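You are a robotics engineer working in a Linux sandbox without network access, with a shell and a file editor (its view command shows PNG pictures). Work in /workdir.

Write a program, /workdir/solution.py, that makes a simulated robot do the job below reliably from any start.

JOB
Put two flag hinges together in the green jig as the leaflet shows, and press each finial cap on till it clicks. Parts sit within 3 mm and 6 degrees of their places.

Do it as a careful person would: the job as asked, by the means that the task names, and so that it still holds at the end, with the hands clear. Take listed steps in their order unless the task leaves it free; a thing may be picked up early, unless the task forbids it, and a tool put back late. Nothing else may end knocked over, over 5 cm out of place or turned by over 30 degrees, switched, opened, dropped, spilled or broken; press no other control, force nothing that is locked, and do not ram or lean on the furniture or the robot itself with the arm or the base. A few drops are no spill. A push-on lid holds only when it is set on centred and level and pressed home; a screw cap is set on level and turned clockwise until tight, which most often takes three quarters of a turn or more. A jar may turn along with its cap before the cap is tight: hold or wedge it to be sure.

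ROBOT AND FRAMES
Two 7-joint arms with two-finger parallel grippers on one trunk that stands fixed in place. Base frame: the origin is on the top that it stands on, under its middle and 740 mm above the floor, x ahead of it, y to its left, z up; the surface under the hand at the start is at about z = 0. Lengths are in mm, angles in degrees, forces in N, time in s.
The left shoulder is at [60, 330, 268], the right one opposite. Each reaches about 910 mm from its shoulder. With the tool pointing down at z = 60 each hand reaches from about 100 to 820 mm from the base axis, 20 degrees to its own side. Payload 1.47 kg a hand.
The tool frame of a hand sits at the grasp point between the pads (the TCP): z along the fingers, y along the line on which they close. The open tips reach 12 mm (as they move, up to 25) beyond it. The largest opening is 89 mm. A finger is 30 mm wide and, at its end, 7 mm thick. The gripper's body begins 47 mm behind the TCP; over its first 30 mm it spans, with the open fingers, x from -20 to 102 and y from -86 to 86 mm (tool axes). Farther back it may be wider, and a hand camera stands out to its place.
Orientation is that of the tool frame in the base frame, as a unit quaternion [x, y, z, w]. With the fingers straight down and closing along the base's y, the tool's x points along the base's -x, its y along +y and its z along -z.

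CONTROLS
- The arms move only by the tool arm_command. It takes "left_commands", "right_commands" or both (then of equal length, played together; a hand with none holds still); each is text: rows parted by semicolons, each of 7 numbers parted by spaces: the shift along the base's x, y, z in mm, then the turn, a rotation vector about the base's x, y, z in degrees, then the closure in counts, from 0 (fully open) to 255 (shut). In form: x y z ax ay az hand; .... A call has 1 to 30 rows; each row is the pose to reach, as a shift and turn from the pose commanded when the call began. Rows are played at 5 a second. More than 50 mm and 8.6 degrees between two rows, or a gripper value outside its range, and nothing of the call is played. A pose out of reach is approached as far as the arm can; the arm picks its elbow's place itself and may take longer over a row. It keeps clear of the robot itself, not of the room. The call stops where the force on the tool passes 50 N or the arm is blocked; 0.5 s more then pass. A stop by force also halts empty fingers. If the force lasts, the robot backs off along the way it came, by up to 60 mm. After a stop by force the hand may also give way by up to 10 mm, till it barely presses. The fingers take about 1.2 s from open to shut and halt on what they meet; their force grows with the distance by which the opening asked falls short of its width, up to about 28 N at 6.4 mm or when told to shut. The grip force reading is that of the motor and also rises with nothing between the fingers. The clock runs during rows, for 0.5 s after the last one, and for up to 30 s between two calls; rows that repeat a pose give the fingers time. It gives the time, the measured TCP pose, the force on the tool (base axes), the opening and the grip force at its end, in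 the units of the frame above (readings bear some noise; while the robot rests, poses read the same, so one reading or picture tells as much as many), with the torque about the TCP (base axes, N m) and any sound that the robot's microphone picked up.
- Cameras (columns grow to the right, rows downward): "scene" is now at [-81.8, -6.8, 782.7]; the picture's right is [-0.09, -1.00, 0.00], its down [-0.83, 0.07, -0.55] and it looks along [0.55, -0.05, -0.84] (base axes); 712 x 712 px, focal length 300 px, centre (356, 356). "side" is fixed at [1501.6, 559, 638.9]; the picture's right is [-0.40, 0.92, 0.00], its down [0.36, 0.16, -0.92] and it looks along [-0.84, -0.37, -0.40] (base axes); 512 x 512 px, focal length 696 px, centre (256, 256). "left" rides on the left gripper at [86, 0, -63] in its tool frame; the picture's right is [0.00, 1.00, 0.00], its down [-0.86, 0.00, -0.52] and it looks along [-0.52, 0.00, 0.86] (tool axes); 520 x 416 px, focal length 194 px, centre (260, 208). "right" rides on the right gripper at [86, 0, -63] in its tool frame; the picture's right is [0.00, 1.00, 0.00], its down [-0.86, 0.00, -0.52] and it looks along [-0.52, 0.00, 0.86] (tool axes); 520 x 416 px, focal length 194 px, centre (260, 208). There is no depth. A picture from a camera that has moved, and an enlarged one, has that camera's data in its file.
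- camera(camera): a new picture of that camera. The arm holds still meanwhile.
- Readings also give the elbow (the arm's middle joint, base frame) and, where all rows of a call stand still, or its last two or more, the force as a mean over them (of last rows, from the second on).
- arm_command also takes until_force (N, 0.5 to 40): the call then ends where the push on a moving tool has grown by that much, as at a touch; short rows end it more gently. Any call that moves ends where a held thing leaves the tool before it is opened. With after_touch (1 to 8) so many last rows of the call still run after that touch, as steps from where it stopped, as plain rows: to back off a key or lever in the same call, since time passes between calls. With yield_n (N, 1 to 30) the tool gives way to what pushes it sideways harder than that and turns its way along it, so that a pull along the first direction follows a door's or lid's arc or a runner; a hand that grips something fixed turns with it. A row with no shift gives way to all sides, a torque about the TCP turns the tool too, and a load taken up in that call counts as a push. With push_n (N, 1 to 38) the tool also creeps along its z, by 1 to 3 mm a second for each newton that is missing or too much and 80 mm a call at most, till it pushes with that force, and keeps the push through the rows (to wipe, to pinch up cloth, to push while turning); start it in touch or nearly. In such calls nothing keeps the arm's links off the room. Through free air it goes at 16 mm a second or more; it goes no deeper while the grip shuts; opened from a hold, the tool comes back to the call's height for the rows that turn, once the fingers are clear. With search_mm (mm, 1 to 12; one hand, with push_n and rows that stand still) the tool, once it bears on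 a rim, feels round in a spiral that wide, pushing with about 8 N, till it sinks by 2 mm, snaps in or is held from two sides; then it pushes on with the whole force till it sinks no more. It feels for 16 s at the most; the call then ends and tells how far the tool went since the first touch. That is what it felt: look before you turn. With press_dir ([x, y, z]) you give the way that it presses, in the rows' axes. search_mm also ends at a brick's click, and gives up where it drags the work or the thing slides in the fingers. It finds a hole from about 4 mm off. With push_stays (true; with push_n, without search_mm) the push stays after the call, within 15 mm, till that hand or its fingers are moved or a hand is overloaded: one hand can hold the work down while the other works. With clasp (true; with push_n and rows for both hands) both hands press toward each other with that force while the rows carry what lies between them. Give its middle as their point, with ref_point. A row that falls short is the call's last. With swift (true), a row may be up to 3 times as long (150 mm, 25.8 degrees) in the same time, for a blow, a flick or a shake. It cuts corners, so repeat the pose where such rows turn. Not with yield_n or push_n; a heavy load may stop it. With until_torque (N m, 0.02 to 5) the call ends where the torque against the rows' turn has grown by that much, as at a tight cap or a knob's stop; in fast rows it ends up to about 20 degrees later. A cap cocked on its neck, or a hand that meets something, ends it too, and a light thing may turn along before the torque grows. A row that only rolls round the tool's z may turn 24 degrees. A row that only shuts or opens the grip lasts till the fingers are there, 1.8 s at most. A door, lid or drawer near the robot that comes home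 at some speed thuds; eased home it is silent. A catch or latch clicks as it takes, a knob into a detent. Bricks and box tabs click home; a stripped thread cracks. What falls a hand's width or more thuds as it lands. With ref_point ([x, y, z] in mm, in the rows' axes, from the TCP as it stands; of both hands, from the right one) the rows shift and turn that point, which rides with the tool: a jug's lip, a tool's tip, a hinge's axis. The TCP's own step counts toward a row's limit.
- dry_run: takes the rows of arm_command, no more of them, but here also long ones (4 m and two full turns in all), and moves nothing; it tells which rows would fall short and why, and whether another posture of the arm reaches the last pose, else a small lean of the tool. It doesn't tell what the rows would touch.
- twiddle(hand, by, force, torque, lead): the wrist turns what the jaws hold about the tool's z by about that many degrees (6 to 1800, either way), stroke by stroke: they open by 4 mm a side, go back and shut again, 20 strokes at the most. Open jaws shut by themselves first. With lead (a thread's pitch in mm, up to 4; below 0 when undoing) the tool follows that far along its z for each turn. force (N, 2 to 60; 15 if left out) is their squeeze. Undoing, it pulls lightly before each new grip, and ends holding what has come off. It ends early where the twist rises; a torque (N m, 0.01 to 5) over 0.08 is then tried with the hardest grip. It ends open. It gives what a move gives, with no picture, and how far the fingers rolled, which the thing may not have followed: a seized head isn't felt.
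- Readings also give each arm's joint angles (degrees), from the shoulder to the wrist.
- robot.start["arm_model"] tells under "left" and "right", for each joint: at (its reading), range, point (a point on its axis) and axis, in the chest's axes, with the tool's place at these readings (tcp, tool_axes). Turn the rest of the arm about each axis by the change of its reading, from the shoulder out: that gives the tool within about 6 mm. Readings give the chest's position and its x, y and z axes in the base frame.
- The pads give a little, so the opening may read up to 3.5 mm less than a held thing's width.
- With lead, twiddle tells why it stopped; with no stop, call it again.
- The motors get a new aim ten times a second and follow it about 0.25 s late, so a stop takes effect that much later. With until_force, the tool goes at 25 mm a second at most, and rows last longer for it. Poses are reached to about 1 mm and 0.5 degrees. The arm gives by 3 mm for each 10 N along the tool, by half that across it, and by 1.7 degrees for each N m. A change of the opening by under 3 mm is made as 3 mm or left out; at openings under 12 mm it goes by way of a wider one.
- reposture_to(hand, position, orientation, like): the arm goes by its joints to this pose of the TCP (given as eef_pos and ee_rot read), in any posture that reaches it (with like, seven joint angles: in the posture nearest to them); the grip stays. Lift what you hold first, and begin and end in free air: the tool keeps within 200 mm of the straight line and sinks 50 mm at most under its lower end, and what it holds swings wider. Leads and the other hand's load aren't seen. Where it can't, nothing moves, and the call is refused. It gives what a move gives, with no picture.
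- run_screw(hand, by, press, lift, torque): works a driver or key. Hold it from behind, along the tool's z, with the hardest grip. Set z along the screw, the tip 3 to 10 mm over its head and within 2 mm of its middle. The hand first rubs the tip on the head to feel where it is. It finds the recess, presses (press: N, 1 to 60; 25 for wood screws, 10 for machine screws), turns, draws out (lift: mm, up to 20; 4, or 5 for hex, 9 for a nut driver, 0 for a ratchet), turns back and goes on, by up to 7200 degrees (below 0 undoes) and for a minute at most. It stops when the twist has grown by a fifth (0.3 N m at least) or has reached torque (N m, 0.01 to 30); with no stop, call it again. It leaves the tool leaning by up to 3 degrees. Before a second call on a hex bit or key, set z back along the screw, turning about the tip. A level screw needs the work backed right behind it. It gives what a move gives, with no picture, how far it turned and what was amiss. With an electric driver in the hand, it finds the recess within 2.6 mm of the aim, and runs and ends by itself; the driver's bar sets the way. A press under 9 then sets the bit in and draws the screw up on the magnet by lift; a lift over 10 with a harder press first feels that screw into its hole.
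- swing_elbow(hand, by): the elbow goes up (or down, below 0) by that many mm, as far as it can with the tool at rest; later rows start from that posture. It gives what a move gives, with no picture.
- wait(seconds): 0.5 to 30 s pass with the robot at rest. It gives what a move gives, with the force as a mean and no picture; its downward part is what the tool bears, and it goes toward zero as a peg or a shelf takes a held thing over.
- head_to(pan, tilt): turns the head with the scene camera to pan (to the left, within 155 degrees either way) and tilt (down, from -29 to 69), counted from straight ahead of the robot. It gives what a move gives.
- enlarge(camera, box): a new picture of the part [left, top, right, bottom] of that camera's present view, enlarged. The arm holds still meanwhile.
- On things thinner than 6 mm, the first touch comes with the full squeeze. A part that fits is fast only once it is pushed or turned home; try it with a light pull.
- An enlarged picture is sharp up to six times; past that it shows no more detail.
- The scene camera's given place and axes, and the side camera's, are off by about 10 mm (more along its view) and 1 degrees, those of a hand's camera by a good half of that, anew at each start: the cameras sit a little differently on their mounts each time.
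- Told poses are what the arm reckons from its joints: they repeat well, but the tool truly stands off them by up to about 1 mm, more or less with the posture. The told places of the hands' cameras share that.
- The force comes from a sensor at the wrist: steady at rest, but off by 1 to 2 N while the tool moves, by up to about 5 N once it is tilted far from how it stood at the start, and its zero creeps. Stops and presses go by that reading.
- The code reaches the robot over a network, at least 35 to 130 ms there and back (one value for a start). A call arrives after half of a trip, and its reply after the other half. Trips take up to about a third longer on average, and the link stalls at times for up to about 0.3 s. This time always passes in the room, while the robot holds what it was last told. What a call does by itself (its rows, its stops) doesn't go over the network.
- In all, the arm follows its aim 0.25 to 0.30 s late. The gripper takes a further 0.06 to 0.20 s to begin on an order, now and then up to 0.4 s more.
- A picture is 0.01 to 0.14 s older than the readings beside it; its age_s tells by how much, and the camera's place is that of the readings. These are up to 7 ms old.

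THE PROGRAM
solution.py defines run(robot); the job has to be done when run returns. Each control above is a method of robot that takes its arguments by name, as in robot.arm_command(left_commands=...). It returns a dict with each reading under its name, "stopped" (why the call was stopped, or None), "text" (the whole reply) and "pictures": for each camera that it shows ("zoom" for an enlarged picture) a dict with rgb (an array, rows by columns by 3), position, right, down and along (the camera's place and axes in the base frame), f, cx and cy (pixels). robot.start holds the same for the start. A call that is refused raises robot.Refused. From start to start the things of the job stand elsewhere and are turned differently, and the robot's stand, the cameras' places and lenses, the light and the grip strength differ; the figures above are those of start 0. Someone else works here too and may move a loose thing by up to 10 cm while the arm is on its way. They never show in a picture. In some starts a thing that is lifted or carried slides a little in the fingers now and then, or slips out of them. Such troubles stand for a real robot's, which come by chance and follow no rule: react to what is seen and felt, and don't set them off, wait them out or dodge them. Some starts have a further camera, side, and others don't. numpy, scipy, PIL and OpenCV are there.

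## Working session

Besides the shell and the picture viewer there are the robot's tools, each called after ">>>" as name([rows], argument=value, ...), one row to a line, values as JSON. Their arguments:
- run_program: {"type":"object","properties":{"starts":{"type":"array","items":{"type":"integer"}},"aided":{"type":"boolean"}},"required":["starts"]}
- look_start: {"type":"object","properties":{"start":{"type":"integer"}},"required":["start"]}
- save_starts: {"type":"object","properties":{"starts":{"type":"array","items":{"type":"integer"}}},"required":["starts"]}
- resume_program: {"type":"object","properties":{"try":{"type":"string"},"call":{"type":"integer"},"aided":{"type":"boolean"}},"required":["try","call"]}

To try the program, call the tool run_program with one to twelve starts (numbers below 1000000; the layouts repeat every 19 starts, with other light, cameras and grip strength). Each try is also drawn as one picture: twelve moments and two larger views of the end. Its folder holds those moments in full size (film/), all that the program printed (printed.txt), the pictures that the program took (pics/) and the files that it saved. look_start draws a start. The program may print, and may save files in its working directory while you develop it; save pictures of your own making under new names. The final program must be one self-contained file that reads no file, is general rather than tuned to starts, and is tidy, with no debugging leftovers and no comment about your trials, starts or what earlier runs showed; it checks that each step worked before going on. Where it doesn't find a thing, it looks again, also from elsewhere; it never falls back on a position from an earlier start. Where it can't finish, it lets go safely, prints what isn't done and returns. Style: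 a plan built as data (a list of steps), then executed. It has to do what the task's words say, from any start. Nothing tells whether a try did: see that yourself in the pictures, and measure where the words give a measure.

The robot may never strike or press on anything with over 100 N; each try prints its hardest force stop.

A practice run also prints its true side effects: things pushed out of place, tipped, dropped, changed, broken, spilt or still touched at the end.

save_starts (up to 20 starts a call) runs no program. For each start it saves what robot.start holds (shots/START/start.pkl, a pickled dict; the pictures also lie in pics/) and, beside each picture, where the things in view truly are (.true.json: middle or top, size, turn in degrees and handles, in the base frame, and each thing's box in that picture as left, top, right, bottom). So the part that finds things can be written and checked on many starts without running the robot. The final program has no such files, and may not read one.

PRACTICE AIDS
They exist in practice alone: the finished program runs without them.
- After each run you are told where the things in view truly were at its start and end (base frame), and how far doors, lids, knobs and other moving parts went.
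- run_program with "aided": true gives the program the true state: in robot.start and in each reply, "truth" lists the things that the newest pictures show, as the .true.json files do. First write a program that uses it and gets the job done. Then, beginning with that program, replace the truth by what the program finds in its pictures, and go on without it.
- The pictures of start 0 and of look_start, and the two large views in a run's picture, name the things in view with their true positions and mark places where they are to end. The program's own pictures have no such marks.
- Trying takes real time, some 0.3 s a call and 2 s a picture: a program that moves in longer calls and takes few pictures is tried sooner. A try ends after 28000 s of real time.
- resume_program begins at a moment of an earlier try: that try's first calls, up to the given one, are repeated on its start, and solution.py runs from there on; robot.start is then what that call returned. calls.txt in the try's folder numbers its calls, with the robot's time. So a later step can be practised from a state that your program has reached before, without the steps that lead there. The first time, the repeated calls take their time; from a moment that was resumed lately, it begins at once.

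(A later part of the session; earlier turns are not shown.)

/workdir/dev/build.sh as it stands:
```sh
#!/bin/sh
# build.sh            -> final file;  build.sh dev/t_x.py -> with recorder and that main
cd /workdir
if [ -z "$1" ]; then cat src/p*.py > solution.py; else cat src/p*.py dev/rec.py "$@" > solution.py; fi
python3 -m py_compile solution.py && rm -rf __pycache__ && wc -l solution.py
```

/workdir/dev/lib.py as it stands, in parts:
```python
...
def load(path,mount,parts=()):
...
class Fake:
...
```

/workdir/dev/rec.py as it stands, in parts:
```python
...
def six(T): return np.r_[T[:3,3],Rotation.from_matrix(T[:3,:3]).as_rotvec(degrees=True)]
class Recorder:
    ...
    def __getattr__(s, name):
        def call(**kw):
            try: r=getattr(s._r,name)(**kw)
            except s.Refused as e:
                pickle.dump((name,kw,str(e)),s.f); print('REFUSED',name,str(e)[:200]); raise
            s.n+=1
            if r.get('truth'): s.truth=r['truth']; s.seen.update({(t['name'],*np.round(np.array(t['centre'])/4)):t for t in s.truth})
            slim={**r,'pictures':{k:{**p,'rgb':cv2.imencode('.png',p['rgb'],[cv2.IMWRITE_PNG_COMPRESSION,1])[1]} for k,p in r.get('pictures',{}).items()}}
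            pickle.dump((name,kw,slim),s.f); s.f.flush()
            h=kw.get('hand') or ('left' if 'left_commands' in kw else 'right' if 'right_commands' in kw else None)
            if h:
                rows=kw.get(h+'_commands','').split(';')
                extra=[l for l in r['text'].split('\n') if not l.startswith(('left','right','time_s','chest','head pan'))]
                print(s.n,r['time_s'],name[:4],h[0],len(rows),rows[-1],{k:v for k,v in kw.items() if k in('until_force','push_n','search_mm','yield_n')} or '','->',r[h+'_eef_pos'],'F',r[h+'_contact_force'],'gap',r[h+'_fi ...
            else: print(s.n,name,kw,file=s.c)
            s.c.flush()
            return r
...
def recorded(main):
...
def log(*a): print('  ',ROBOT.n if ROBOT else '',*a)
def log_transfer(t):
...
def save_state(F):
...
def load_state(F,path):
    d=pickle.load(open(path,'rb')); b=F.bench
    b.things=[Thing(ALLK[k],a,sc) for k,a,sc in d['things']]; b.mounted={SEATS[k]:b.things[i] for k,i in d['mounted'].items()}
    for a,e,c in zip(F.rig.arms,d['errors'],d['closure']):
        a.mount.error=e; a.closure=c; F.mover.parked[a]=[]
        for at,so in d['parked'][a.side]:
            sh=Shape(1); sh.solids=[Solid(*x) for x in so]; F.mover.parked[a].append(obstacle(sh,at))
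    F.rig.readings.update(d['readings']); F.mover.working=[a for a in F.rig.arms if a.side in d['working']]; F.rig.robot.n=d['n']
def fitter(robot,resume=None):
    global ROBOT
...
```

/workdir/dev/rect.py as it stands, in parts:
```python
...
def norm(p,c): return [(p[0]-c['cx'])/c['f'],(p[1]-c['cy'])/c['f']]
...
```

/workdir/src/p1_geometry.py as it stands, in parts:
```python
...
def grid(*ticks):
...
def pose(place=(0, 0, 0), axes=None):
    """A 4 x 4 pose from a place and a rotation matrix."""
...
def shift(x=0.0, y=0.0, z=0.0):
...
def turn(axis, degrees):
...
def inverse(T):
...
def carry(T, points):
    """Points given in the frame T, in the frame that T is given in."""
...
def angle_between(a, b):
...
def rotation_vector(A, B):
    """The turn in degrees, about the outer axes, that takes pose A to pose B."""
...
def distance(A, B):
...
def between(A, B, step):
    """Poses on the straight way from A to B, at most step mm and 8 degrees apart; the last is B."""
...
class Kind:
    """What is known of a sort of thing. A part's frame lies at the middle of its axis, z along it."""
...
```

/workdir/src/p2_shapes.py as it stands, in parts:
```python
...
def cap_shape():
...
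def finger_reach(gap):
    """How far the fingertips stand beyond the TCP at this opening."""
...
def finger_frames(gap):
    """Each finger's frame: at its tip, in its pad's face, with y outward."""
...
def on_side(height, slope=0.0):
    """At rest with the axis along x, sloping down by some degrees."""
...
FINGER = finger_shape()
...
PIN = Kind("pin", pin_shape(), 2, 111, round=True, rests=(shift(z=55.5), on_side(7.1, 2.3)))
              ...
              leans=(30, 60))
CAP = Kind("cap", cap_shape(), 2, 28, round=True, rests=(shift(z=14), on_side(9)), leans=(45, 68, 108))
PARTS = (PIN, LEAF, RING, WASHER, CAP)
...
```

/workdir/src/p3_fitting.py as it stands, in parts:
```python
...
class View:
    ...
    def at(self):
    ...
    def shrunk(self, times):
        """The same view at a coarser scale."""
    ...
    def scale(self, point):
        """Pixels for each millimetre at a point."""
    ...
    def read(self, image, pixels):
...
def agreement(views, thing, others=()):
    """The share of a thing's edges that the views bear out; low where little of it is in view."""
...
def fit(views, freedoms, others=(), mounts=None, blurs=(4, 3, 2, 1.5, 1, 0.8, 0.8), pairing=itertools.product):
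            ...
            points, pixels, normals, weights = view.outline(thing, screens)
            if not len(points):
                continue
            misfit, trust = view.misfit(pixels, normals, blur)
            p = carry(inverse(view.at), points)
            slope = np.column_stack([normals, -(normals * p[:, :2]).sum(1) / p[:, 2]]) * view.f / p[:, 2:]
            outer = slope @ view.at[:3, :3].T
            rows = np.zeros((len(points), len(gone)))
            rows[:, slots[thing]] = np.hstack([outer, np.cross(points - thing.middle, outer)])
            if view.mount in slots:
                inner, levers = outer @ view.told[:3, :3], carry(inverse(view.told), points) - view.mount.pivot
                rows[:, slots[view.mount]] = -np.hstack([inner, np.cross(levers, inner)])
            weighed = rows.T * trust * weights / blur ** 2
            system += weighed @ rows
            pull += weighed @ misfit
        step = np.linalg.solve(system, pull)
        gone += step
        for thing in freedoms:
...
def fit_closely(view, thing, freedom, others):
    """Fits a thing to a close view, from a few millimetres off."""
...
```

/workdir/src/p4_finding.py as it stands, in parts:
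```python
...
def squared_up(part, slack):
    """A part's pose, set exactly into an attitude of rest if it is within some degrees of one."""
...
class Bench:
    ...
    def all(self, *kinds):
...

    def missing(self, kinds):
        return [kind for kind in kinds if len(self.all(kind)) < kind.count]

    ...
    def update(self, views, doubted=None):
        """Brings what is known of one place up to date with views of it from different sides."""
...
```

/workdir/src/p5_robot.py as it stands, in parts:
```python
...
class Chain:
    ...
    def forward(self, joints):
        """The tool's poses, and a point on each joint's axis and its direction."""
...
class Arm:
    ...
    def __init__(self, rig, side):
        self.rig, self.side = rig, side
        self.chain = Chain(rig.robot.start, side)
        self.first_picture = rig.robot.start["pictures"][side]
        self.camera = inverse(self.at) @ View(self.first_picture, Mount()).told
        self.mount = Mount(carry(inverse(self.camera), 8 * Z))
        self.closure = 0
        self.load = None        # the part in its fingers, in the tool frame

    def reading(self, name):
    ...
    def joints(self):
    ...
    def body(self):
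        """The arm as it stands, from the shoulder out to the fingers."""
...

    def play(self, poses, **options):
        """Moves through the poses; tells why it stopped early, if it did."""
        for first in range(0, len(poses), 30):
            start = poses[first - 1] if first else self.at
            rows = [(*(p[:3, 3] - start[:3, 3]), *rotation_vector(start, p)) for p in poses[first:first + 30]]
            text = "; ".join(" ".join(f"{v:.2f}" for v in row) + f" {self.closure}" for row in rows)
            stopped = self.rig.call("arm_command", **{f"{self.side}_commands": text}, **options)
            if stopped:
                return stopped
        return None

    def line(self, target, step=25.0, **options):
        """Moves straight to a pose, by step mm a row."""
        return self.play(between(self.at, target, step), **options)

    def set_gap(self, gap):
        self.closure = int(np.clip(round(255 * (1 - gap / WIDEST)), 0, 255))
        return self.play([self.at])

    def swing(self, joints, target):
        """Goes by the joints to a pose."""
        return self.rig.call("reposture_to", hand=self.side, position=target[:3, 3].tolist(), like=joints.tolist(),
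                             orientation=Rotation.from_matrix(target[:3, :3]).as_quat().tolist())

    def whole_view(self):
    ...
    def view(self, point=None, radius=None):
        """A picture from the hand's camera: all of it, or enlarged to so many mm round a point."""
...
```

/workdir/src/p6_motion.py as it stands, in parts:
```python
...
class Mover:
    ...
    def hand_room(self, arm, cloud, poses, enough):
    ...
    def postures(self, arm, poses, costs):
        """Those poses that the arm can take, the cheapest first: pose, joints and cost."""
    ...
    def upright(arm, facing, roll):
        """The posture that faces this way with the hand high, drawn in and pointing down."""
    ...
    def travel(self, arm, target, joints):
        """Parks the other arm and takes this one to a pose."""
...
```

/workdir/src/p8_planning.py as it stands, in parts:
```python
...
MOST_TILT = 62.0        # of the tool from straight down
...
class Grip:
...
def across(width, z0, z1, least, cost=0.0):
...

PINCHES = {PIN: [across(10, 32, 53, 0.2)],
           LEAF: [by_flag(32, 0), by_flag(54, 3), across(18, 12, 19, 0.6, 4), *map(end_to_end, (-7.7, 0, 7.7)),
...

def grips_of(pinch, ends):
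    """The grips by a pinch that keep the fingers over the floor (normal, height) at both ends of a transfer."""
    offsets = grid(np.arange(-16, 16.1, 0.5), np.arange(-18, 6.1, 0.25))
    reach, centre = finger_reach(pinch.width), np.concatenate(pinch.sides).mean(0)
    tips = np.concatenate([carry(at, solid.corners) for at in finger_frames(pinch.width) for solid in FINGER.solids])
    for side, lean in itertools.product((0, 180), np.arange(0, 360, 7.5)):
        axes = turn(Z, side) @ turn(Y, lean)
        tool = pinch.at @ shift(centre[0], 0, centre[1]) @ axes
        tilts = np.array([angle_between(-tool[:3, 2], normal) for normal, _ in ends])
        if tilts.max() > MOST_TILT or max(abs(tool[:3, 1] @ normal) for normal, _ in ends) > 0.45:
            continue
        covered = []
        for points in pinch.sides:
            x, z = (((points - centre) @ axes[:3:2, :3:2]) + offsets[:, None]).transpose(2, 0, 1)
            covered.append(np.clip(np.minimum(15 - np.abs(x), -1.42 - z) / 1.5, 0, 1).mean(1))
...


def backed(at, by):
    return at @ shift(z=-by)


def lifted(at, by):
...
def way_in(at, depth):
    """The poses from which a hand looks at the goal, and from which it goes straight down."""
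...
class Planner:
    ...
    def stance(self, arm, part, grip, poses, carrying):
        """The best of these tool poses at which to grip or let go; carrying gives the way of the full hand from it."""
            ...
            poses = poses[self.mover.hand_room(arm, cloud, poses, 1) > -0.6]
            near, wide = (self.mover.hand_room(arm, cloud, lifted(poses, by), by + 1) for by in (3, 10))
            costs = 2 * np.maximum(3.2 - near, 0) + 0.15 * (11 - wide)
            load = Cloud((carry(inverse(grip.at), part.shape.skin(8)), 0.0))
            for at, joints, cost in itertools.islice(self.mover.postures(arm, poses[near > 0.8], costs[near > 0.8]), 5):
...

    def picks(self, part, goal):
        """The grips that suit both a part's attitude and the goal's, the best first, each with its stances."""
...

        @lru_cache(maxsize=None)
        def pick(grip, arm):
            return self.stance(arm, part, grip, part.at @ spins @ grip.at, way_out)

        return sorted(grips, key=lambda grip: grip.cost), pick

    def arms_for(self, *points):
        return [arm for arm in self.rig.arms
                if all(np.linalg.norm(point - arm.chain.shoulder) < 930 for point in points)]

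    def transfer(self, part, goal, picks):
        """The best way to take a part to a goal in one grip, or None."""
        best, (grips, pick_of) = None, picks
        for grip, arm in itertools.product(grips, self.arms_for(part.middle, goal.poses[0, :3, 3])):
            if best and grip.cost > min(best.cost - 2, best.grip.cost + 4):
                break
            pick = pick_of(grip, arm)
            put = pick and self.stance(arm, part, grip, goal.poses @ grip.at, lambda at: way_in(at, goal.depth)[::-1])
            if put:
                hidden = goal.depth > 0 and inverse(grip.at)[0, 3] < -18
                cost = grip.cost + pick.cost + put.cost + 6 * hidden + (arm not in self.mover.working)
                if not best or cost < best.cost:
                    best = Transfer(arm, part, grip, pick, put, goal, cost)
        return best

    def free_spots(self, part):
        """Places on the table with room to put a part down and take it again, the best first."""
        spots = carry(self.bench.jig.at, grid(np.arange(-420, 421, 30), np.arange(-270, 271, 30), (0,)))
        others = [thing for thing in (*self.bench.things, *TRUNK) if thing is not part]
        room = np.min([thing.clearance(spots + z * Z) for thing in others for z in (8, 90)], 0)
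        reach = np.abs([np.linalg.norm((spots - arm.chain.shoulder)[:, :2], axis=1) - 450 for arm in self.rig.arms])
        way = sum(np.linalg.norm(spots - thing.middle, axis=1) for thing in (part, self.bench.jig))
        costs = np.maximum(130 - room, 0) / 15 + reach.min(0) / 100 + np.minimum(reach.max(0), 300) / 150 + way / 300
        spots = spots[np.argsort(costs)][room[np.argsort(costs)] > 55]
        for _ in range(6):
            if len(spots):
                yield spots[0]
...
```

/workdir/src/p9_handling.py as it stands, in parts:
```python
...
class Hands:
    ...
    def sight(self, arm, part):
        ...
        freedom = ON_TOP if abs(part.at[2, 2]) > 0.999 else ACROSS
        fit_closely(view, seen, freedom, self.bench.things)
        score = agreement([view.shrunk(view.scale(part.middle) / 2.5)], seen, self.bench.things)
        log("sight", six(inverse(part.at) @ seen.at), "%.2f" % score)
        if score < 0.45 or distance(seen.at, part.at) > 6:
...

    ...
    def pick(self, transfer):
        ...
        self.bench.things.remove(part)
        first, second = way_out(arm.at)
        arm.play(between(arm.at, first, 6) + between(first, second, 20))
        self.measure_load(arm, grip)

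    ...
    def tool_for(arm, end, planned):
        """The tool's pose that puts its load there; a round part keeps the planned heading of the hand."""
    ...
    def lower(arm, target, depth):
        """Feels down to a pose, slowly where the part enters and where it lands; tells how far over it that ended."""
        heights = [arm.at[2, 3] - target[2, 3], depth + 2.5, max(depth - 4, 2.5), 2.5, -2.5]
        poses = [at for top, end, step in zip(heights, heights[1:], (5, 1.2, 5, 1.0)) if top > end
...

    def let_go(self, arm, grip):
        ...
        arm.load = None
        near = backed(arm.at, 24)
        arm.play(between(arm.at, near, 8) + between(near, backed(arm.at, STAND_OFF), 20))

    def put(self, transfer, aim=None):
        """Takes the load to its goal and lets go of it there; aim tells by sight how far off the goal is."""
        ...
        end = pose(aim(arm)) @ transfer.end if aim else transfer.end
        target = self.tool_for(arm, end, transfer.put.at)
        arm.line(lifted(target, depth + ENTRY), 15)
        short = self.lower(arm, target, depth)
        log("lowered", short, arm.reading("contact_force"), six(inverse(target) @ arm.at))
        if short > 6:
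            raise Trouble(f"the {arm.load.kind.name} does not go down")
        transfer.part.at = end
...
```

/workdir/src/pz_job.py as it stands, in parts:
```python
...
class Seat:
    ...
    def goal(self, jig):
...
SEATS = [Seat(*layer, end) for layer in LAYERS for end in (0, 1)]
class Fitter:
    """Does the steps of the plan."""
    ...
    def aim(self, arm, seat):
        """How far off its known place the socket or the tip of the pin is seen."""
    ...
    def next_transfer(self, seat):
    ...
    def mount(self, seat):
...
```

```bash
cd /workdir && python3 - <<'E'
import re
p='src/p8_planning.py'; s=open(p).read()
a=s.index('def grips_of'); b=s.index('def backed')
s=s[:a]+'''@lru_cache(maxsize=None)
def holds_of(pinch, side, lean):
    """The tool's pose over a pinch, the shifts of it that give a hold, and what each costs, the best first."""
    offsets = grid(np.arange(-16, 16.1), np.arange(-18, 6.1, 0.25))
    centre, axes = np.concatenate(pinch.sides).mean(0), turn(Z, side) @ turn(Y, lean)
    covered = []
    for points in pinch.sides:
        x, z = (((points - centre) @ axes[:3:2, :3:2]) + offsets[:, None]).transpose(2, 0, 1)
        covered.append(np.clip(np.minimum(15 - np.abs(x), -1.42 - z) / 1.5, 0, 1).mean(1))
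    hold = np.minimum(*covered)
    offsets, hold = offsets[hold >= pinch.least], hold[hold >= pinch.least]
    costs = pinch.cost + 3 * pinch.least / hold + (offsets[:, 0] / 14) ** 2 + np.abs(offsets[:, 1] + 6) / 100
    shifts = np.column_stack([-offsets[:, 0], 0 * hold, -offsets[:, 1] - finger_reach(pinch.width)])
    return pinch.at @ shift(centre[0], 0, centre[1]) @ axes, shifts[np.argsort(costs)], np.sort(costs)


def grips_of(pinch, ends):
    """The grips by a pinch that keep the fingers over the floor (normal, height) at both ends of a transfer."""
    if max(abs(pinch.at[:3, 1] @ normal) for normal, _ in ends) > 0.45:
        return
    tips = np.concatenate([carry(at, solid.corners) for at in finger_frames(pinch.width) for solid in FINGER.solids])
    for side, lean in itertools.product((0, 180), np.arange(0, 360, 7.5)):
        along = (pinch.at @ turn(Z, side) @ turn(Y, lean))[:3, 2]
        tilts = np.array([angle_between(-along, normal) for normal, _ in ends])
        if tilts.max() > MOST_TILT:
            continue
        tool, shifts, costs = holds_of(pinch, side, lean)
        room = [(carry(tool, tips) @ normal).min() + shifts @ (normal @ tool[:3, :3]) - height
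                for normal, height in (*ends, *pinch.walls)]
        allowed = [(room[0] >= pinch.skim + rise) & (np.min(room[1:], 0) >= 0) for rise in (0, 2.5, 5, 9, 12, 16)]
        for best, (spare, cost) in itertools.product({np.argmax(ok) for ok in allowed if ok.any()}, ((11, 0), (5, 3))):
            cost += costs[best] + (tilts / 15 + (tilts / 30) ** 2).sum()
            yield Grip(tool @ pose(shifts[best]), pinch, max(pinch.width + spare, 12), cost)


'''+s[b:]
s=s.replace('''            near, wide = (self.mover.hand_room(arm, cloud, lifted(poses, by), by + 1) for by in (3, 10))
            costs = 2 * np.maximum(3.2 - near, 0) + 0.15 * (11 - wide)
''','''            near, wide = (self.mover.hand_room(arm, cloud, lifted(poses, by), by) for by in (3, 10))
            costs = 2 * (3 - near) + 0.15 * (10 - wide)
''')
open(p,'w').write(s)
p='src/p2_shapes.py'; s=open(p).read()
s=s.replace('''CAP = Kind("cap", cap_shape(), 2, 28, round=True, rests=(shift(z=14), on_side(9)), leans=(45, 68, 108))''','''CAP = Kind("cap", cap_shape(), 2, 28, round=True, rests=(shift(z=14), on_side(9), on_side(8.8, 11.5)), leans=(45, 68))''')
open(p,'w').write(s)
E
cat > dev/e_plan.py <<'E'
exec(open('/workdir/dev/lib.py').read())
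def offline(s,run='01[23]'):
    d=glob.glob(f'/workdir/runs/{run}_start{s}')[-1]; st=pickle.load(open(d+'/rec.pkl','rb')); F=Fitter(Fake(st)); load_state(F,glob.glob(d+'/state_*.pkl')[0])
    for a in F.rig.arms:
        q=F.mover.upright(a,np.sign(a.chain.shoulder[1])*100,0); at=a.chain.forward(q[None])[0][0]
        F.rig.readings.update({a.side+'_joint angles':q,a.side+'_eef_pos':at[:3,3],a.side+'_ee_rot':Rotation.from_matrix(at[:3,:3]).as_quat()}); F.mover.parked[a]=a.body()
    return F
if __name__=='__main__':
  for s in map(int,sys.argv[1:]):
    F=offline(s)
    for seat in SEATS:
        while seat not in F.bench.mounted:
            t=F.next_transfer(seat); log_transfer(t); t.part.at=t.end; t.part.at=squared_up(t.part,1)
            if t.goal.depth: F.bench.mounted[seat]=t.part
E
python3 dev/e_plan.py 2 2>&1 | cut -c1-170
```

```text
    transfer left pin [226.7  65.   59.5] tilt 0 s0.0 w 10 21 hold [11.    0.   53.01] tilts -15 -15 cost 6.7 to [274. 368.  63.] cpu 4
    transfer right pin [203.6  19.9  59.5] tilt 0 s0.0 w 10 21 hold [ 5.55  0.   53.59] tilts -7 -8 cost 5.9 to [274. 232.  64.] cpu 5
    transfer left leaf [216.7 719.3  20.1] tilt 0 s9.9 w 3 14 hold [24.35  0.   37.74] tilts 22 22 cost 9.5 to [274. 368.  38.] cpu 28
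    transfer left leaf [378.9 581.8  20. ] tilt 0 s9.0 w 3 14 hold [27.06  0.   33.24] tilts 15 15 cost 10.5 to [274. 232.  38.] cpu 42
    transfer left thrust ring [394.  386.9   4. ] tilt 0 s11.2 w 22 33 hold [12.    0.   22.31] tilts -15 -15 cost 9.4 to [274. 368.  62.] cpu 49
    transfer left thrust ring [332.3 374.    3.9] tilt 0 s12.1 w 22 33 hold [ 7.    0.   22.81] tilts -7 -8 cost 15.3 to [274. 232.  62.] cpu 51
    transfer left leaf [213.1 341.9  20. ] tilt 0 s6.3 w 18 29 hold [10.96  0.   30.06] tilts -45 -45 cost 21.1 to [274. 368.  86.] cpu 61
    transfer right leaf [145.6 266.3  20. ] tilt 0 s7.8 w 64.8 75.8 hold [ -2.87 -23.4   19.94] tilts -30 -30 cost 14.2 to [ 455. -119.   20.] cpu 79
    transfer left leaf [ 438.7 -135.9   20. ] tilt 0 s7.8 w 3 14 hold [32.    0.   26.59] tilts 0 0 cost 8.0 to [274. 232.  86.] cpu 81
    transfer left washer [179.9 -26.5  28. ] tilt 1 s0.0 w 22 33 hold [14.    0.   23.81] tilts -14 -15 cost 10.8 to [274. 368. 108.] cpu 84
    transfer left washer [158.2 -69.2  28. ] tilt 1 s0.0 w 22 33 hold [14.    0.   23.81] tilts -14 -15 cost 10.7 to [274. 232. 108.] cpu 86
    transfer right cap [166.9 146.5   8.9] tilt 90 s11.1 w 18 29 hold [-7.   0.  19.1] tilts 0 0 cost 5.0 to [ 455. -119.    9.] cpu 96
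    transfer left cap [ 455.3 -119.3    9. ] tilt 90 s11.1 w 18 29 hold [-13.26   0.    17.8 ] tilts 52 -38 cost 16.0 to [274. 368. 124.] cpu 98
    transfer right cap [177.3 210.8   8.9] tilt 90 s8.9 w 18 29 hold [-11.47   0.    17.17] tilts 22 22 cost 12.3 to [ 95. 150.   9.] cpu 105
    transfer right cap [ 94.5 149.6   9. ] tilt 90 s8.9 w 18 29 hold [-13.26   0.    17.8 ] tilts 52 -38 cost 17.9 to [274. 232. 124.] cpu 107
```

```bash
cd /workdir && cat > /tmp/b.py <<'E'
__name__='x'
exec(open('/workdir/dev/e_plan.py').read())
F=offline(2); P=F.planner
seat=SEATS[0]; goal=seat.goal(F.bench.jig); part=F.bench.all(PIN)[0]
grips,pick=P.picks(part,goal)
for g in grips[:24]:
    arm=F.rig.arms[0]; a=pick(g,arm); b=P.stance(arm,part,g,goal.poses@g.at,lambda at: way_in(at,goal.depth)[::-1])
    print('%.1f'%g.cost,g.opening,inverse(g.at)[:3,3],g.at[:3,2],a and '%.1f'%a.cost,b and '%.1f'%b.cost,a and a.joints.round(),b and b.joints.round())
E
python3 /tmp/b.py | cut -c1-200
```

```text
0.7 21 [ 0.    0.   53.95] [ 0.  0. -1.] 2.2 5.4 [ 58. -20.   0. 157.  -1.  43.   2.] [ 55. -94. -63. 167. -64. 100. -46.]
1.8 21 [ 5.55  0.   53.59] [ 0.13  0.   -0.99] 1.5 3.8 [ 56. -14.  -0. 151.   4.  50.  26.] [-53. -49.  45. 165.  34.  67. -24.]
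1.8 21 [-5.55  0.   53.59] [-0.13  0.   -0.99] 1.5 4.6 [  55.  -15.   -0.  152.    6.   49. -141.] [-47. -52.  45. 167.  32.  65. 117.]
3.1 21 [11.    0.   53.01] [ 0.26  0.   -0.97] 1.4 2.1 [ 50. -12.  -0. 150.  15.  53.  44.] [-11. -28.  -0. 161.   1.  62.   3.]
3.2 21 [-11.     0.    53.01] [-0.26  0.   -0.97] 1.5 2.9 [  51.  -12.   -0.  150.   15.   53. -136.] [ -17.  -31.   -0.  163.    8.   61. -156.]
3.7 15 [ 0.    0.   53.95] [ 0.  0. -1.] 2.2 5.4 [ 58. -20.   0. 157.  -1.  43.   2.] [ 55. -94. -63. 167. -64. 100. -46.]
4.7 21 [16.26  0.   51.47] [ 0.38  0.   -0.92] 1.4 1.3 [ 45. -11.  -0. 150.  24.  55.  47.] [-12. -20.  -0. 155.   1.  68.   3.]
4.8 15 [ 5.55  0.   53.59] [ 0.13  0.   -0.99] 1.5 3.8 [ 56. -14.  -0. 151.   4.  50.  26.] [-53. -49.  45. 165.  34.  67. -24.]
4.8 15 [-5.55  0.   53.59] [-0.13  0.   -0.99] 1.5 4.6 [  55.  -15.   -0.  152.    6.   49. -141.] [-47. -52.  45. 167.  32.  65. 117.]
4.8 21 [-16.26   0.    51.47] [-0.38  0.   -0.92] 1.4 2.5 [  46.  -11.   -0.  150.   24.   55. -133.] [ -23.  -26.   -1.  160.   14.   65. -152.]
6.1 15 [11.    0.   53.01] [ 0.26  0.   -0.97] 1.4 2.1 [ 50. -12.  -0. 150.  15.  53.  44.] [-11. -28.  -0. 161.   1.  62.   3.]
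6.2 15 [-11.     0.    53.01] [-0.26  0.   -0.97] 1.5 2.9 [  51.  -12.   -0.  150.   15.   53. -136.] [ -17.  -31.   -0.  163.    8.   61. -156.]
6.6 21 [21.25  0.   49.76] [ 0.5   0.   -0.87] 1.4 0.9 [ 41.  -7.  -0. 146.  29.  61.  40.] [-22. -15.  -0. 152.  12.  71.  16.]
6.7 21 [-21.25   0.    49.76] [-0.5   0.   -0.87] 1.4 2.3 [  41.   -7.   -0.  146.   29.   61. -140.] [ -31.  -22.   -1.  159.   22.   68. -149.]
7.7 15 [16.26  0.   51.47] [ 0.38  0.   -0.92] 1.4 1.3 [ 45. -11.  -0. 150.  24.  55.  47.] [-12. -20.  -0. 155.   1.  68.   3.]
7.8 15 [-16.26   0.    51.47] [-0.38  0.   -0.92] 1.4 2.5 [  46.  -11.   -0.  150.   24.   55. -133.] [ -23.  -26.   -1.  160.   14.   65. -152.]
8.7 21 [25.87  0.   47.42] [ 0.61  0.   -0.79] 1.3 0.8 [ 35.  -8.  -0. 150.  40.  61.  41.] [-30. -11.  -0. 150.  19.  75.  20.]
8.8 21 [-25.87   0.    47.42] [-0.61  0.   -0.79] 1.4 2.2 [  36.   -8.   -1.  150.   40.   61. -139.] [ 16. -17.   1. 156. -26.  72. 152.]
9.6 15 [21.25  0.   49.76] [ 0.5   0.   -0.87] 1.4 0.9 [ 41.  -7.  -0. 146.  29.  61.  40.] [-22. -15.  -0. 152.  12.  71.  16.]
9.7 15 [-21.25   0.    49.76] [-0.5   0.   -0.87] 1.4 2.3 [  41.   -7.   -0.  146.   29.   61. -140.] [ -31.  -22.   -1.  159.   22.   68. -149.]
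11.1 21 [30.05  0.   44.51] [ 0.71  0.   -0.71] 1.3 0.7 [ 31.  -3.  -0. 147.  43.  67.  35.] [-38.  -8.  -0. 150.  26.  77.  22.]
11.2 21 [-30.05   0.    44.51] [-0.71  0.   -0.71] 1.4 2.4 [  31.   -3.   -1.  147.   43.   67. -145.] [ -43.  -14.   -1.  156.   32.   74. -153.]
11.7 15 [25.87  0.   47.42] [ 0.61  0.   -0.79] 1.3 0.8 [ 35.  -8.  -0. 150.  40.  61.  41.] [-30. -11.  -0. 150.  19.  75.  20.]
11.8 15 [-25.87   0.    47.42] [-0.61  0.   -0.79] 1.4 2.2 [  36.   -8.   -1.  150.   40.   61. -139.] [ 16. -17.   1. 156. -26.  72. 152.]
```

```bash
cd /workdir && cat > dev/t_job.py <<'E'
def main(robot):
    F=fitter(robot,('012_start0',64)); b=F.bench
    for seat in SEATS[:6]:
        if seat in b.mounted: continue
        print('==',seat.name,seat.end,F.rig.readings['time_s'])
        F.mount(seat); save_state(F)
run=recorded(main)
E
dev/build.sh dev/t_job.py; tail -3 runs/012_start0/calls.txt
```

```text
2092 solution.py
62 186.1 s reposture_to
63 186.1 s enlarge
64 216.2 s enlarge
```

>>> resume_program(try="012_start0", call=64, aided=true)

```text
start 0: the program ran to its end; ended at 221 s after 4 calls; force stops 0; side effects: none; picture: runs/013_start0/film.png
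truly, at the start (base frame, mm): headed hinge pin middle [283.0, 168.0, 60.0], turned -165.0 degrees; flag leaf middle [656.0, 60.0, 27.0], turned -14.0 degrees; flag leaf middle [769.0, -13.0, 32.0], turned -130.0 degrees; red thrust ring middle [512.0, -117.0, 11.0], turned 130.0 degrees; brass washer middle [185.0, 143.0, 28.0], turned -165.0 degrees; headed hinge pin middle [235.0, 156.0, 60.0], turned -165.0 degrees; flag leaf middle [682.0, -26.0, 32.0], turned 124.0 degrees; flag leaf middle [524.0, -72.0, 20.0], turned 121.0 degrees; red thrust ring middle [387.0, -71.0, 4.0], turned 33.0 degrees; brass washer middle [138.0, 130.0, 28.0], turned -165.0 degrees; black finial cap middle [257.0, -93.0, 9.0], turned -39.0 degrees; black finial cap middle [377.0, 122.0, 9.0], turned 154.0 degrees; flag hinge pair leaflet middle [587.0, -265.0, 133.0], turned -169.0 degrees; wooden pin board middle [222.0, 116.0, 17.0], turned -165.0 degrees
truly, at the end (base frame, mm): headed hinge pin middle [283.0, 168.0, 60.0], turned -165.0 degrees; flag leaf middle [656.0, 60.0, 27.0], turned -14.0 degrees; flag leaf middle [769.0, -13.0, 32.0], turned -130.0 degrees; red thrust ring middle [512.0, -117.0, 11.0], turned 130.0 degrees; brass washer middle [185.0, 143.0, 28.0], turned -165.0 degrees; headed hinge pin middle [235.0, 156.0, 60.0], turned -165.0 degrees; flag leaf middle [682.0, -26.0, 32.0], turned 124.0 degrees; flag leaf middle [524.0, -72.0, 20.0], turned 121.0 degrees; red thrust ring middle [387.0, -71.0, 4.0], turned 33.0 degrees; brass washer middle [138.0, 130.0, 28.0], turned -165.0 degrees; black finial cap middle [257.0, -93.0, 9.0], turned -39.0 degrees; black finial cap middle [377.0, 122.0, 9.0], turned 154.0 degrees; wooden pin board middle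 [222.0, 116.0, 17.0], turned -165.0 degrees
```

```bash
cd /workdir && cat runs/013_start0/out.txt | cut -c1-220; cut -c1-220 runs/013_start0/cmds.txt; ls runs/013_start0 runs/013_start0/pics
```

```text
== pin 0 186.1
   64 transfer left pin [283.6 169.1  59.5] tilt 0 s0.0 w 10 21 hold [ 0.    0.   53.95] tilts -0 0 cost 3.4 to [433.  25.  64.] cpu 1
   67 sight [0. 0. 0. 0. 0. 0.] 0.00
Traceback (most recent call last):
  File "solution.py", line 2049, in run
    try: main(Recorder(robot))
         ~~~~^^^^^^^^^^^^^^^^^
  File "solution.py", line 2091, in main
    F.mount(seat); save_state(F)
    ~~~~~~~^^^^^^
  File "solution.py", line 2010, in mount
    self.hands.pick(transfer)
    ~~~~~~~~~~~~~~~^^^^^^^^^^
  File "solution.py", line 1877, in pick
    raise Trouble(f"the {part.kind.name} is not where it was")
<run_path>.Trouble: the pin is not where it was

wall 6 cpu 2
65 218.9 arm_ l 1 0.00 0.00 0.00 0.00 0.00 0.00 195  -> [296.2, 101.0, 405.7] F [-0.1, -0.4, 0.0] gap 20.4 0.0   
66 220.5 repo l 1   -> [284.3, 168.9, 213.1] F [0.3, -0.4, 0.0] gap 20.4 0.0 dq 1  
67 enlarge {'camera': 'left', 'box': [189, 116, 334, 231]}
68 221.5 arm_ l 1 -0.30 -0.64 0.35 -0.09 -0.18 0.24 195  -> [284.4, 167.6, 213.6] F [0.1, -0.3, -0.2] gap 20.4 0.1   
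runs/013_start0:
calls.txt
cmds.txt
film
film.png
out.txt
pics
printed.txt
rec.pkl
solution.py

runs/013_start0/pics:
079_zoom.json
079_zoom.png
083_zoom.json
083_zoom.png
```

```bash
cd /workdir && python3 - <<'E'
p='src/p9_handling.py'; s=open(p).read()
s=s.replace('''        fit_closely(view, seen, freedom, self.bench.things)
        score = agreement([view.shrunk(view.scale(part.middle) / 2.5)], seen, self.bench.things)
''','''        others = self.bench.besides(part)
        fit_closely(view, seen, freedom, others)
        score = agreement([view.shrunk(view.scale(part.middle) / 2.5)], seen, others)
''')
open(p,'w').write(s)
p='src/p4_finding.py'; s=open(p).read()
s=s.replace('''    def missing(self, kinds):''','''    def besides(self, thing):
        return [other for other in self.things if other is not thing]

    def missing(self, kinds):''')
open(p,'w').write(s)
E
dev/build.sh dev/t_job.py
```

```text
2096 solution.py
```

>>> resume_program(try="012_start0", call=64, aided=true)

```text
start 0: the program ran to its end; ended at 236 s after 15 calls; force stops 0; side effects: wj hinge pin0 is still touched; picture: runs/014_start0/film.png
truly, at the start (base frame, mm): headed hinge pin middle [283.0, 168.0, 60.0], turned -165.0 degrees; flag leaf middle [656.0, 60.0, 27.0], turned -14.0 degrees; flag leaf middle [769.0, -13.0, 32.0], turned -130.0 degrees; red thrust ring middle [512.0, -117.0, 11.0], turned 130.0 degrees; brass washer middle [185.0, 143.0, 28.0], turned -165.0 degrees; headed hinge pin middle [235.0, 156.0, 60.0], turned -165.0 degrees; flag leaf middle [682.0, -26.0, 32.0], turned 124.0 degrees; flag leaf middle [524.0, -72.0, 20.0], turned 121.0 degrees; red thrust ring middle [387.0, -71.0, 4.0], turned 33.0 degrees; brass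 washer middle [138.0, 130.0, 28.0], turned -165.0 degrees; black finial cap middle [257.0, -93.0, 9.0], turned -39.0 degrees; black finial cap middle [377.0, 122.0, 9.0], turned 154.0 degrees; flag hinge pair leaflet middle [587.0, -265.0, 133.0], turned -169.0 degrees; wooden pin board middle [222.0, 116.0, 17.0], turned -165.0 degrees
truly, at the end (base frame, mm): headed hinge pin middle [434.0, 23.0, 72.0], turned 162.0 degrees; flag leaf middle [656.0, 60.0, 27.0], turned -14.0 degrees; flag leaf middle [769.0, -13.0, 32.0], turned -130.0 degrees; red thrust ring middle [512.0, -117.0, 11.0], turned 130.0 degrees; brass washer middle [185.0, 143.0, 28.0], turned -165.0 degrees; headed hinge pin middle [235.0, 156.0, 60.0], turned -165.0 degrees; flag leaf middle [682.0, -26.0, 32.0], turned 124.0 degrees; flag leaf middle [524.0, -72.0, 20.0], turned 121.0 degrees; red thrust ring middle [387.0, -71.0, 4.0], turned 33.0 degrees; brass washer middle [138.0, 130.0, 28.0], turned -165.0 degrees; black finial cap middle [257.0, -93.0, 9.0], turned -39.0 degrees; black finial cap middle [377.0, 122.0, 9.0], turned 154.0 degrees; wooden pin board middle [222.0, 116.0, 17.0], turned -165.0 degrees; flag hinge pair leaflet middle [587.0, -265.0, 133.0], turned -169.0 degrees; wooden leaf board middle [780.0, 25.0, 13.0], turned 180.0 degrees
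```

```bash
cd /workdir && cat runs/014_start0/out.txt | cut -c1-220; cut -c1-220 runs/014_start0/cmds.txt | head -40
```

```text
== pin 0 186.1
   64 transfer left pin [283.6 169.1  59.5] tilt 0 s0.0 w 10 21 hold [ 0.    0.   53.95] tilts -0 0 cost 3.4 to [433.  25.  64.] cpu 1
   67 sight [ 0.02  0.68  0.    0.01 -0.05  8.81] 0.84
   69 sight [-0.07 -0.39 -0.    0.01 -0.05  9.05] 0.86
   71 at grip [ 0.01 -0.27  0.25 -0.27  0.12 -0.03]
   74 load [-0.82  0.17  0.68] [-0.53  0.64  0.01] 0.88 gap 10.0
   76 load [-1.12 -0.02  1.26] [ 0.01  0.62 -0.  ] 0.81 gap 10.0
   77 aim [ 0.28  0.02 -0.22] 0.80
   79 lowered 6.410674153195714 [-0.9 -0.2 -0.5] [ 0.69 -0.38 -6.42 -0.13 -0.26  0.23]
Traceback (most recent call last):
  File "solution.py", line 2053, in run
    try: main(Recorder(robot))
         ~~~~^^^^^^^^^^^^^^^^^
  File "solution.py", line 2095, in main
    F.mount(seat); save_state(F)
    ~~~~~~~^^^^^^
  File "solution.py", line 2016, in mount
    self.hands.put(transfer, lambda arm: self.aim(arm, seat))
    ~~~~~~~~~~~~~~^^^^^^^^^^^^^^^^^^^^^^^^^^^^^^^^^^^^^^^^^^^
  File "solution.py", line 1943, in put
    raise Trouble(f"the {arm.load.kind.name} does not go down")
<run_path>.Trouble: the pin does not go down

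wall 26 cpu 2
65 218.9 arm_ l 1 0.00 0.00 0.00 0.00 0.00 0.00 195  -> [296.2, 101.0, 405.7] F [-0.2, -0.4, 0.1] gap 20.4 0.0   
66 220.6 repo l 1   -> [284.5, 168.6, 213.4] F [-0.1, -0.5, 0.1] gap 20.4 0.0 dq 1  
67 enlarge {'camera': 'left', 'box': [189, 116, 334, 232]}
68 221.9 arm_ l 3  -0.44 -0.64 -59.95 0.07 -0.11 8.54 195  -> [284.3, 168.1, 153.9] F [-0.5, -0.3, 0.0] gap 20.4 0.1   
69 enlarge {'camera': 'left', 'box': [170, 124, 355, 272]}
70 224.3 arm_ l 8  -0.41 0.45 -35.45 -0.16 -0.03 9.39 195 {'until_force': 5.0} -> [283.5, 167.7, 118.1] F [0.1, -0.3, -0.2] gap 20.4 0.1   
71 225.7 arm_ l 4  0.36 0.87 -4.65 -0.15 0.10 -0.03 195 {'until_force': 5.0} -> [284.0, 168.8, 113.2] F [-0.2, -0.2, 0.3] gap 20.4 0.0   
72 227.1 arm_ l 1 0.00 0.00 0.00 0.00 0.00 0.00 255  -> [284.0, 168.8, 113.2] F [0.1, -0.3, 0.0] gap 10.0 27.8   
73 229.6 arm_ l 9  0.35 0.08 100.00 0.00 0.00 0.00 255  -> [283.6, 169.4, 212.9] F [0.1, -0.5, -1.0] gap 10.0 28.0   
74 enlarge {'camera': 'left', 'box': [151, 136, 373, 313]}
75 231.5 repo l 1   -> [433.1, 24.7, 183.6] F [-0.3, -0.3, -1.2] gap 10.0 27.8 dq 4  
76 enlarge {'camera': 'left', 'box': [152, 136, 373, 313]}
77 enlarge {'camera': 'left', 'box': [218, 136, 305, 206]}
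78 233.0 arm_ l 3  1.29 -2.67 -43.51 1.32 0.49 -0.29 255  -> [433.7, 22.6, 139.3] F [0.0, -0.4, -1.2] gap 10.0 28.5   
79 235.6 arm_ l 14  0.69 -0.57 -22.71 -0.10 -0.14 0.22 255 {'until_force': 5.0} -> [435.1, 21.5, 125.5] F [-0.9, -0.2, -0.5] gap 10.0 27.9  stopped in row 10 (left hand): the force on the tool changed by as much as was a
```

```bash
cd /workdir && cat > dev/t_servo.py <<'E'
def main(robot):
    F=fitter(robot,('012_start0',64)); arm=F.rig.arms[0]
    T=pose((433,25,200),turn(Z,30)[:3,:3]@np.diag([-1,1,-1.]))
    q=next(F.mover.postures(arm,T[None],np.zeros(1)))[1]; F.mover.travel(arm,T,q)
    def show(l): print(l,'%.1f'%F.rig.readings['time_s'],arm.at[:3,3]-T[:3,3],rotation_vector(T,arm.at))
    def mv(d,n,**k):
        nonlocal T
        d=np.array(d,float); F.rig.call('arm_command',left_commands='; '.join('%.2f %.2f %.2f 0 0 0 0'%tuple(d*(i+1)/n) for i in range(n)),**k); T=pose(d)@T; show(f'mv {d} {n} {k}')
    def w(t): F.rig.call('wait',seconds=t); show('  wait')
    show('repo'); w(.5); w(2)
    mv((1.3,-2.7,-44),3); w(.5); w(2); mv((0,0,0),1); mv((0,0,-10),4); mv((0,0,-10),8,until_force=5);w(1)
    mv((.5,0,0),1); mv((.5,0,0),1); mv((0,.5,0),1); mv((0,.5,0),1); mv((0,-.5,0),1);mv((0,-.5,0),1); w(2)
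    mv((0,0,3),1); mv((0,0,-3),3); mv((0,0,50),3); mv((30,30,-40),3); mv((0,0,-5),2);mv((0,0,-5),2);mv((0,0,-5),4)
    mv((0,0,50),3);mv((-30,-30,-40),3); mv((0,0,-5),2);mv((0,0,-5),2);mv((0,0,-5),4)
run=recorded(main)
E
dev/build.sh dev/t_servo.py
```

```text
2104 solution.py
```

>>> resume_program(try="012_start0", call=64)

```text
start 0: the program ran to its end; ended at 254 s after 29 calls; force stops 0; side effects: none; picture: runs/015_start0/film.png
truly, at the start (base frame, mm): headed hinge pin middle [283.0, 168.0, 60.0], turned -165.0 degrees; flag leaf middle [656.0, 60.0, 27.0], turned -14.0 degrees; flag leaf middle [769.0, -13.0, 32.0], turned -130.0 degrees; red thrust ring middle [512.0, -117.0, 11.0], turned 130.0 degrees; brass washer middle [185.0, 143.0, 28.0], turned -165.0 degrees; headed hinge pin middle [235.0, 156.0, 60.0], turned -165.0 degrees; flag leaf middle [682.0, -26.0, 32.0], turned 124.0 degrees; flag leaf middle [524.0, -72.0, 20.0], turned 121.0 degrees; red thrust ring middle [387.0, -71.0, 4.0], turned 33.0 degrees; brass washer middle [138.0, 130.0, 28.0], turned -165.0 degrees; black finial cap middle [257.0, -93.0, 9.0], turned -39.0 degrees; black finial cap middle [377.0, 122.0, 9.0], turned 154.0 degrees; flag hinge pair leaflet middle [587.0, -265.0, 133.0], turned -169.0 degrees; wooden pin board middle [222.0, 116.0, 17.0], turned -165.0 degrees
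truly, at the end (base frame, mm): headed hinge pin middle [283.0, 168.0, 60.0], turned -165.0 degrees; flag leaf middle [656.0, 60.0, 27.0], turned -14.0 degrees; flag leaf middle [769.0, -13.0, 32.0], turned -130.0 degrees; red thrust ring middle [512.0, -117.0, 11.0], turned 130.0 degrees; brass washer middle [185.0, 143.0, 28.0], turned -165.0 degrees; headed hinge pin middle [235.0, 156.0, 60.0], turned -165.0 degrees; flag leaf middle [682.0, -26.0, 32.0], turned 124.0 degrees; flag leaf middle [524.0, -72.0, 20.0], turned 121.0 degrees; red thrust ring middle [387.0, -71.0, 4.0], turned 33.0 degrees; brass washer middle [138.0, 130.0, 28.0], turned -165.0 degrees; black finial cap middle [257.0, -93.0, 9.0], turned -39.0 degrees; black finial cap middle [377.0, 122.0, 9.0], turned 154.0 degrees; wooden pin board middle [222.0, 116.0, 17.0], turned -165.0 degrees; flag hinge pair leaflet middle [587.0, -265.0, 133.0], turned -169.0 degrees; wooden leaf board middle [780.0, 25.0, 13.0], turned 180.0 degrees
```

```bash
cd /workdir && cat runs/015_start0/out.txt | cut -c1-220
```

```text
repo 218.2 [ 0.1  0.1 -0.1] [ 0.08  0.14 -0.09]
  wait 219.3 [ 0.1  0.2 -0.1] [0.11 0.03 0.02]
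  wait 221.9 [ 0.2  0.2 -0.1] [0.11 0.03 0.02]
mv [  1.3  -2.7 -44. ] 3 {} 223.1 [ 0.4  0.2 -0.2] [0.08 0.14 0.02]
  wait 224.2 [ 0.2  0.4 -0.1] [0.11 0.03 0.02]
  wait 226.7 [ 0.2  0.4 -0.1] [0.08 0.14 0.02]
mv [0. 0. 0.] 1 {} 227.5 [ 0.2  0.4 -0.1] [0.08 0.14 0.02]
mv [  0.   0. -10.] 4 {} 228.9 [ 0.4  0.1 -0.5] [0.08 0.14 0.02]
mv [  0.   0. -10.] 8 {'until_force': 5} 231.2 [0.  0.2 0.3] [0.08 0.14 0.02]
  wait 232.7 [0.1 0.1 0.5] [0.08 0.14 0.02]
mv [0.5 0.  0. ] 1 {} 233.5 [0.7 0.1 0.5] [0.11 0.03 0.02]
mv [0.5 0.  0. ] 1 {} 234.3 [0.1 0.2 0.4] [0.08 0.14 0.02]
mv [0.  0.5 0. ] 1 {} 235.2 [ 0.1 -0.4  0.4] [0.08 0.14 0.02]
mv [0.  0.5 0. ] 1 {} 236.0 [0.1 0.1 0.2] [0.08 0.14 0.02]
mv [ 0.  -0.5  0. ] 1 {} 236.8 [0.1 0.4 0.3] [0.08 0.14 0.02]
mv [ 0.  -0.5  0. ] 1 {} 237.6 [ 0.1 -0.1  0.4] [0.11 0.03 0.02]
  wait 240.2 [0.2 0.1 0.3] [0.08 0.14 0.02]
mv [0. 0. 3.] 1 {} 241.0 [ 0.1 -0.2  0.4] [0.08 0.14 0.02]
mv [ 0.  0. -3.] 3 {} 242.2 [ 0.4 -0.4  0.2] [0.08 0.14 0.02]
mv [ 0.  0. 50.] 3 {} 243.4 [0.  0.2 0.4] [0.   0.   0.02]
mv [ 30.  30. -40.] 3 {} 244.6 [ 0.6 -0.1  0.1] [0.08 0.14 0.02]
mv [ 0.  0. -5.] 2 {} 245.6 [0.3 0.1 0.1] [0.08 0.14 0.02]
mv [ 0.  0. -5.] 2 {} 246.6 [ 0.4  0.  -0.3] [0.08 0.14 0.02]
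mv [ 0.  0. -5.] 4 {} 248.0 [0.5 0.3 0.3] [0.08 0.14 0.02]
mv [ 0.  0. 50.] 3 {} 249.2 [ 0.2  0.3 -0.6] [0.08 0.14 0.02]
mv [-30. -30. -40.] 3 {} 250.4 [0.3 0.  0.4] [0.11 0.03 0.02]
mv [ 0.  0. -5.] 2 {} 251.5 [-0.1  0.   0.2] [0.08 0.14 0.02]
mv [ 0.  0. -5.] 2 {} 252.5 [-0.1  0.1  0.2] [0.08 0.14 0.02]
mv [ 0.  0. -5.] 4 {} 253.9 [ 0.1  0.1 -0.5] [0.08 0.14 0.02]
wall 33 cpu 0
```

```bash
cd /workdir && python3 - <<'E'
p='src/p5_robot.py'; s=open(p).read()
s=s.replace('''        self.closure = 0
''','''        self.aim, self.closure = self.at, 0     # what it was last told
''')
s=s.replace('''            start = poses[first - 1] if first else self.at
            rows = [(*(p[:3, 3] - start[:3, 3]), *rotation_vector(start, p)) for p in poses[first:first + 30]]
            text = "; ".join(" ".join(f"{v:.2f}" for v in row) + f" {self.closure}" for row in rows)
            stopped = self.rig.call("arm_command", **{f"{self.side}_commands": text}, **options)
            if stopped:
''','''            some = poses[first:first + 30]
            rows = [(*(p[:3, 3] - self.aim[:3, 3]), *rotation_vector(self.aim, p)) for p in some]
            text = "; ".join(" ".join(f"{v:.2f}" for v in row) + f" {self.closure}" for row in rows)
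            stopped = self.rig.call("arm_command", **{f"{self.side}_commands": text}, **options)
            self.note_aim(some[-1], stopped or "push_n" in options)
            if stopped:
''')
s=s.replace('''    def play(self, poses, **options):''','''    def note_aim(self, target, strayed):
        there = distance(self.at, target) < 2.5 and np.linalg.norm(rotation_vector(self.at, target)) < 1.5
        self.aim = target if there and not strayed else self.at

    def play(self, poses, **options):''')
s=s.replace("return self.play(between(self.at, target, step), **options)","return self.play(between(self.aim, target, step), **options)")
s=s.replace("return self.play([self.at])","return self.play([self.aim])")
s=s.replace('''        return self.rig.call("reposture_to", hand=self.side, position=target[:3, 3].tolist(), like=joints.tolist(),
                             orientation=Rotation.from_matrix(target[:3, :3]).as_quat().tolist())
''','''        stopped = self.rig.call("reposture_to", hand=self.side, position=target[:3, 3].tolist(), like=joints.tolist(),
                                orientation=Rotation.from_matrix(target[:3, :3]).as_quat().tolist())
        self.note_aim(target, stopped)
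        return stopped
''')
open(p,'w').write(s)
p='src/p8_planning.py'; s=open(p).read()
s=s.replace("PIN: [across(10, 32, 53, 0.2)]","PIN: [across(10, 16, 50, 0.25)]")
open(p,'w').write(s)
p='src/p3_fitting.py'; s=open(p).read()
s=s.replace('''            rows[:, slots[thing]] = np.hstack([outer, np.cross(points - thing.middle, outer)])
''','''            turning, axis = np.cross(points - thing.middle, outer), thing.at[:3, 2] * thing.kind.round
            rows[:, slots[thing]] = np.hstack([outer, turning - np.outer(turning @ axis, axis)])
''')
open(p,'w').write(s)
p='dev/rec.py'; s=open(p).read()
s=s.replace("F.rig.robot.n=d['n']","F.rig.robot.n=d['n']\n    for a in F.rig.arms: a.aim=a.at")
s=s.replace("r['stopped'] or '',extra or ''","'STOP' if r['stopped'] else '',' '.join(extra)[:400]")
open(p,'w').write(s)
E
sed -i 's/arm\.at, first, 6/arm.aim, first, 6/; s/first, second = way_out(arm.at)/first, second = way_out(arm.aim)/; s/near = backed(arm.at, 24)/near = backed(arm.aim, 24)/; s/between(arm.at, near, 8) + between(near, backed(arm.at, STAND_OFF), 20)/between(arm.aim, near, 8) + between(near, backed(arm.aim, STAND_OFF), 20)/; s/heights = \[arm.at\[2, 3\]/heights = [arm.aim[2, 3]/' src/p9_handling.py
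python3 - <<'E'
p='/workdir/src/p9_handling.py'; s=open(p).read()
s=s.replace('''        if short > 6:
            raise''','''        if short > 4.5:
            arm.play([arm.aim], push_n=10, search_mm=4, press_dir=[0, 0, -1])
            short = arm.at[2, 3] - target[2, 3]
            log("searched", short, arm.reading("contact_force"), six(inverse(target) @ arm.at))
        if short > 4.5:
            raise''')
s=s.replace('''        target = self.tool_for(arm, end, transfer.put.at)
''','''        target = pose(BIAS.pop() if BIAS else (0, 0, 0)) @ self.tool_for(arm, end, transfer.put.at)
''')
open(p,'w').write(s)
E
cat > dev/t_job.py <<'E'
BIAS=[(2,1.5,0),(0,0,0)]
def main(robot):
    F=fitter(robot,('012_start0',64)); b=F.bench
    for seat in SEATS[:6]:
        if seat in b.mounted: continue
        print('==',seat.name,seat.end,F.rig.readings['time_s'])
        F.mount(seat); save_state(F)
run=recorded(main)
E
dev/build.sh dev/t_job.py; tail -1 runs/014_start0/cmds.txt
```

```text
2110 solution.py
79 235.6 arm_ l 14  0.69 -0.57 -22.71 -0.10 -0.14 0.22 255 {'until_force': 5.0} -> [435.1, 21.5, 125.5] F [-0.9, -0.2, -0.5] gap 10.0 27.9  stopped in row 10 (left hand): the force on the tool changed by as much as was asked; the commanded pose now lies on the row's line, as far along as the tool got ["stopped in row 10 (left hand): the force on the tool changed by as much as was asked; the commanded pose now lies on the row's line, as far along as the tool got"]
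```

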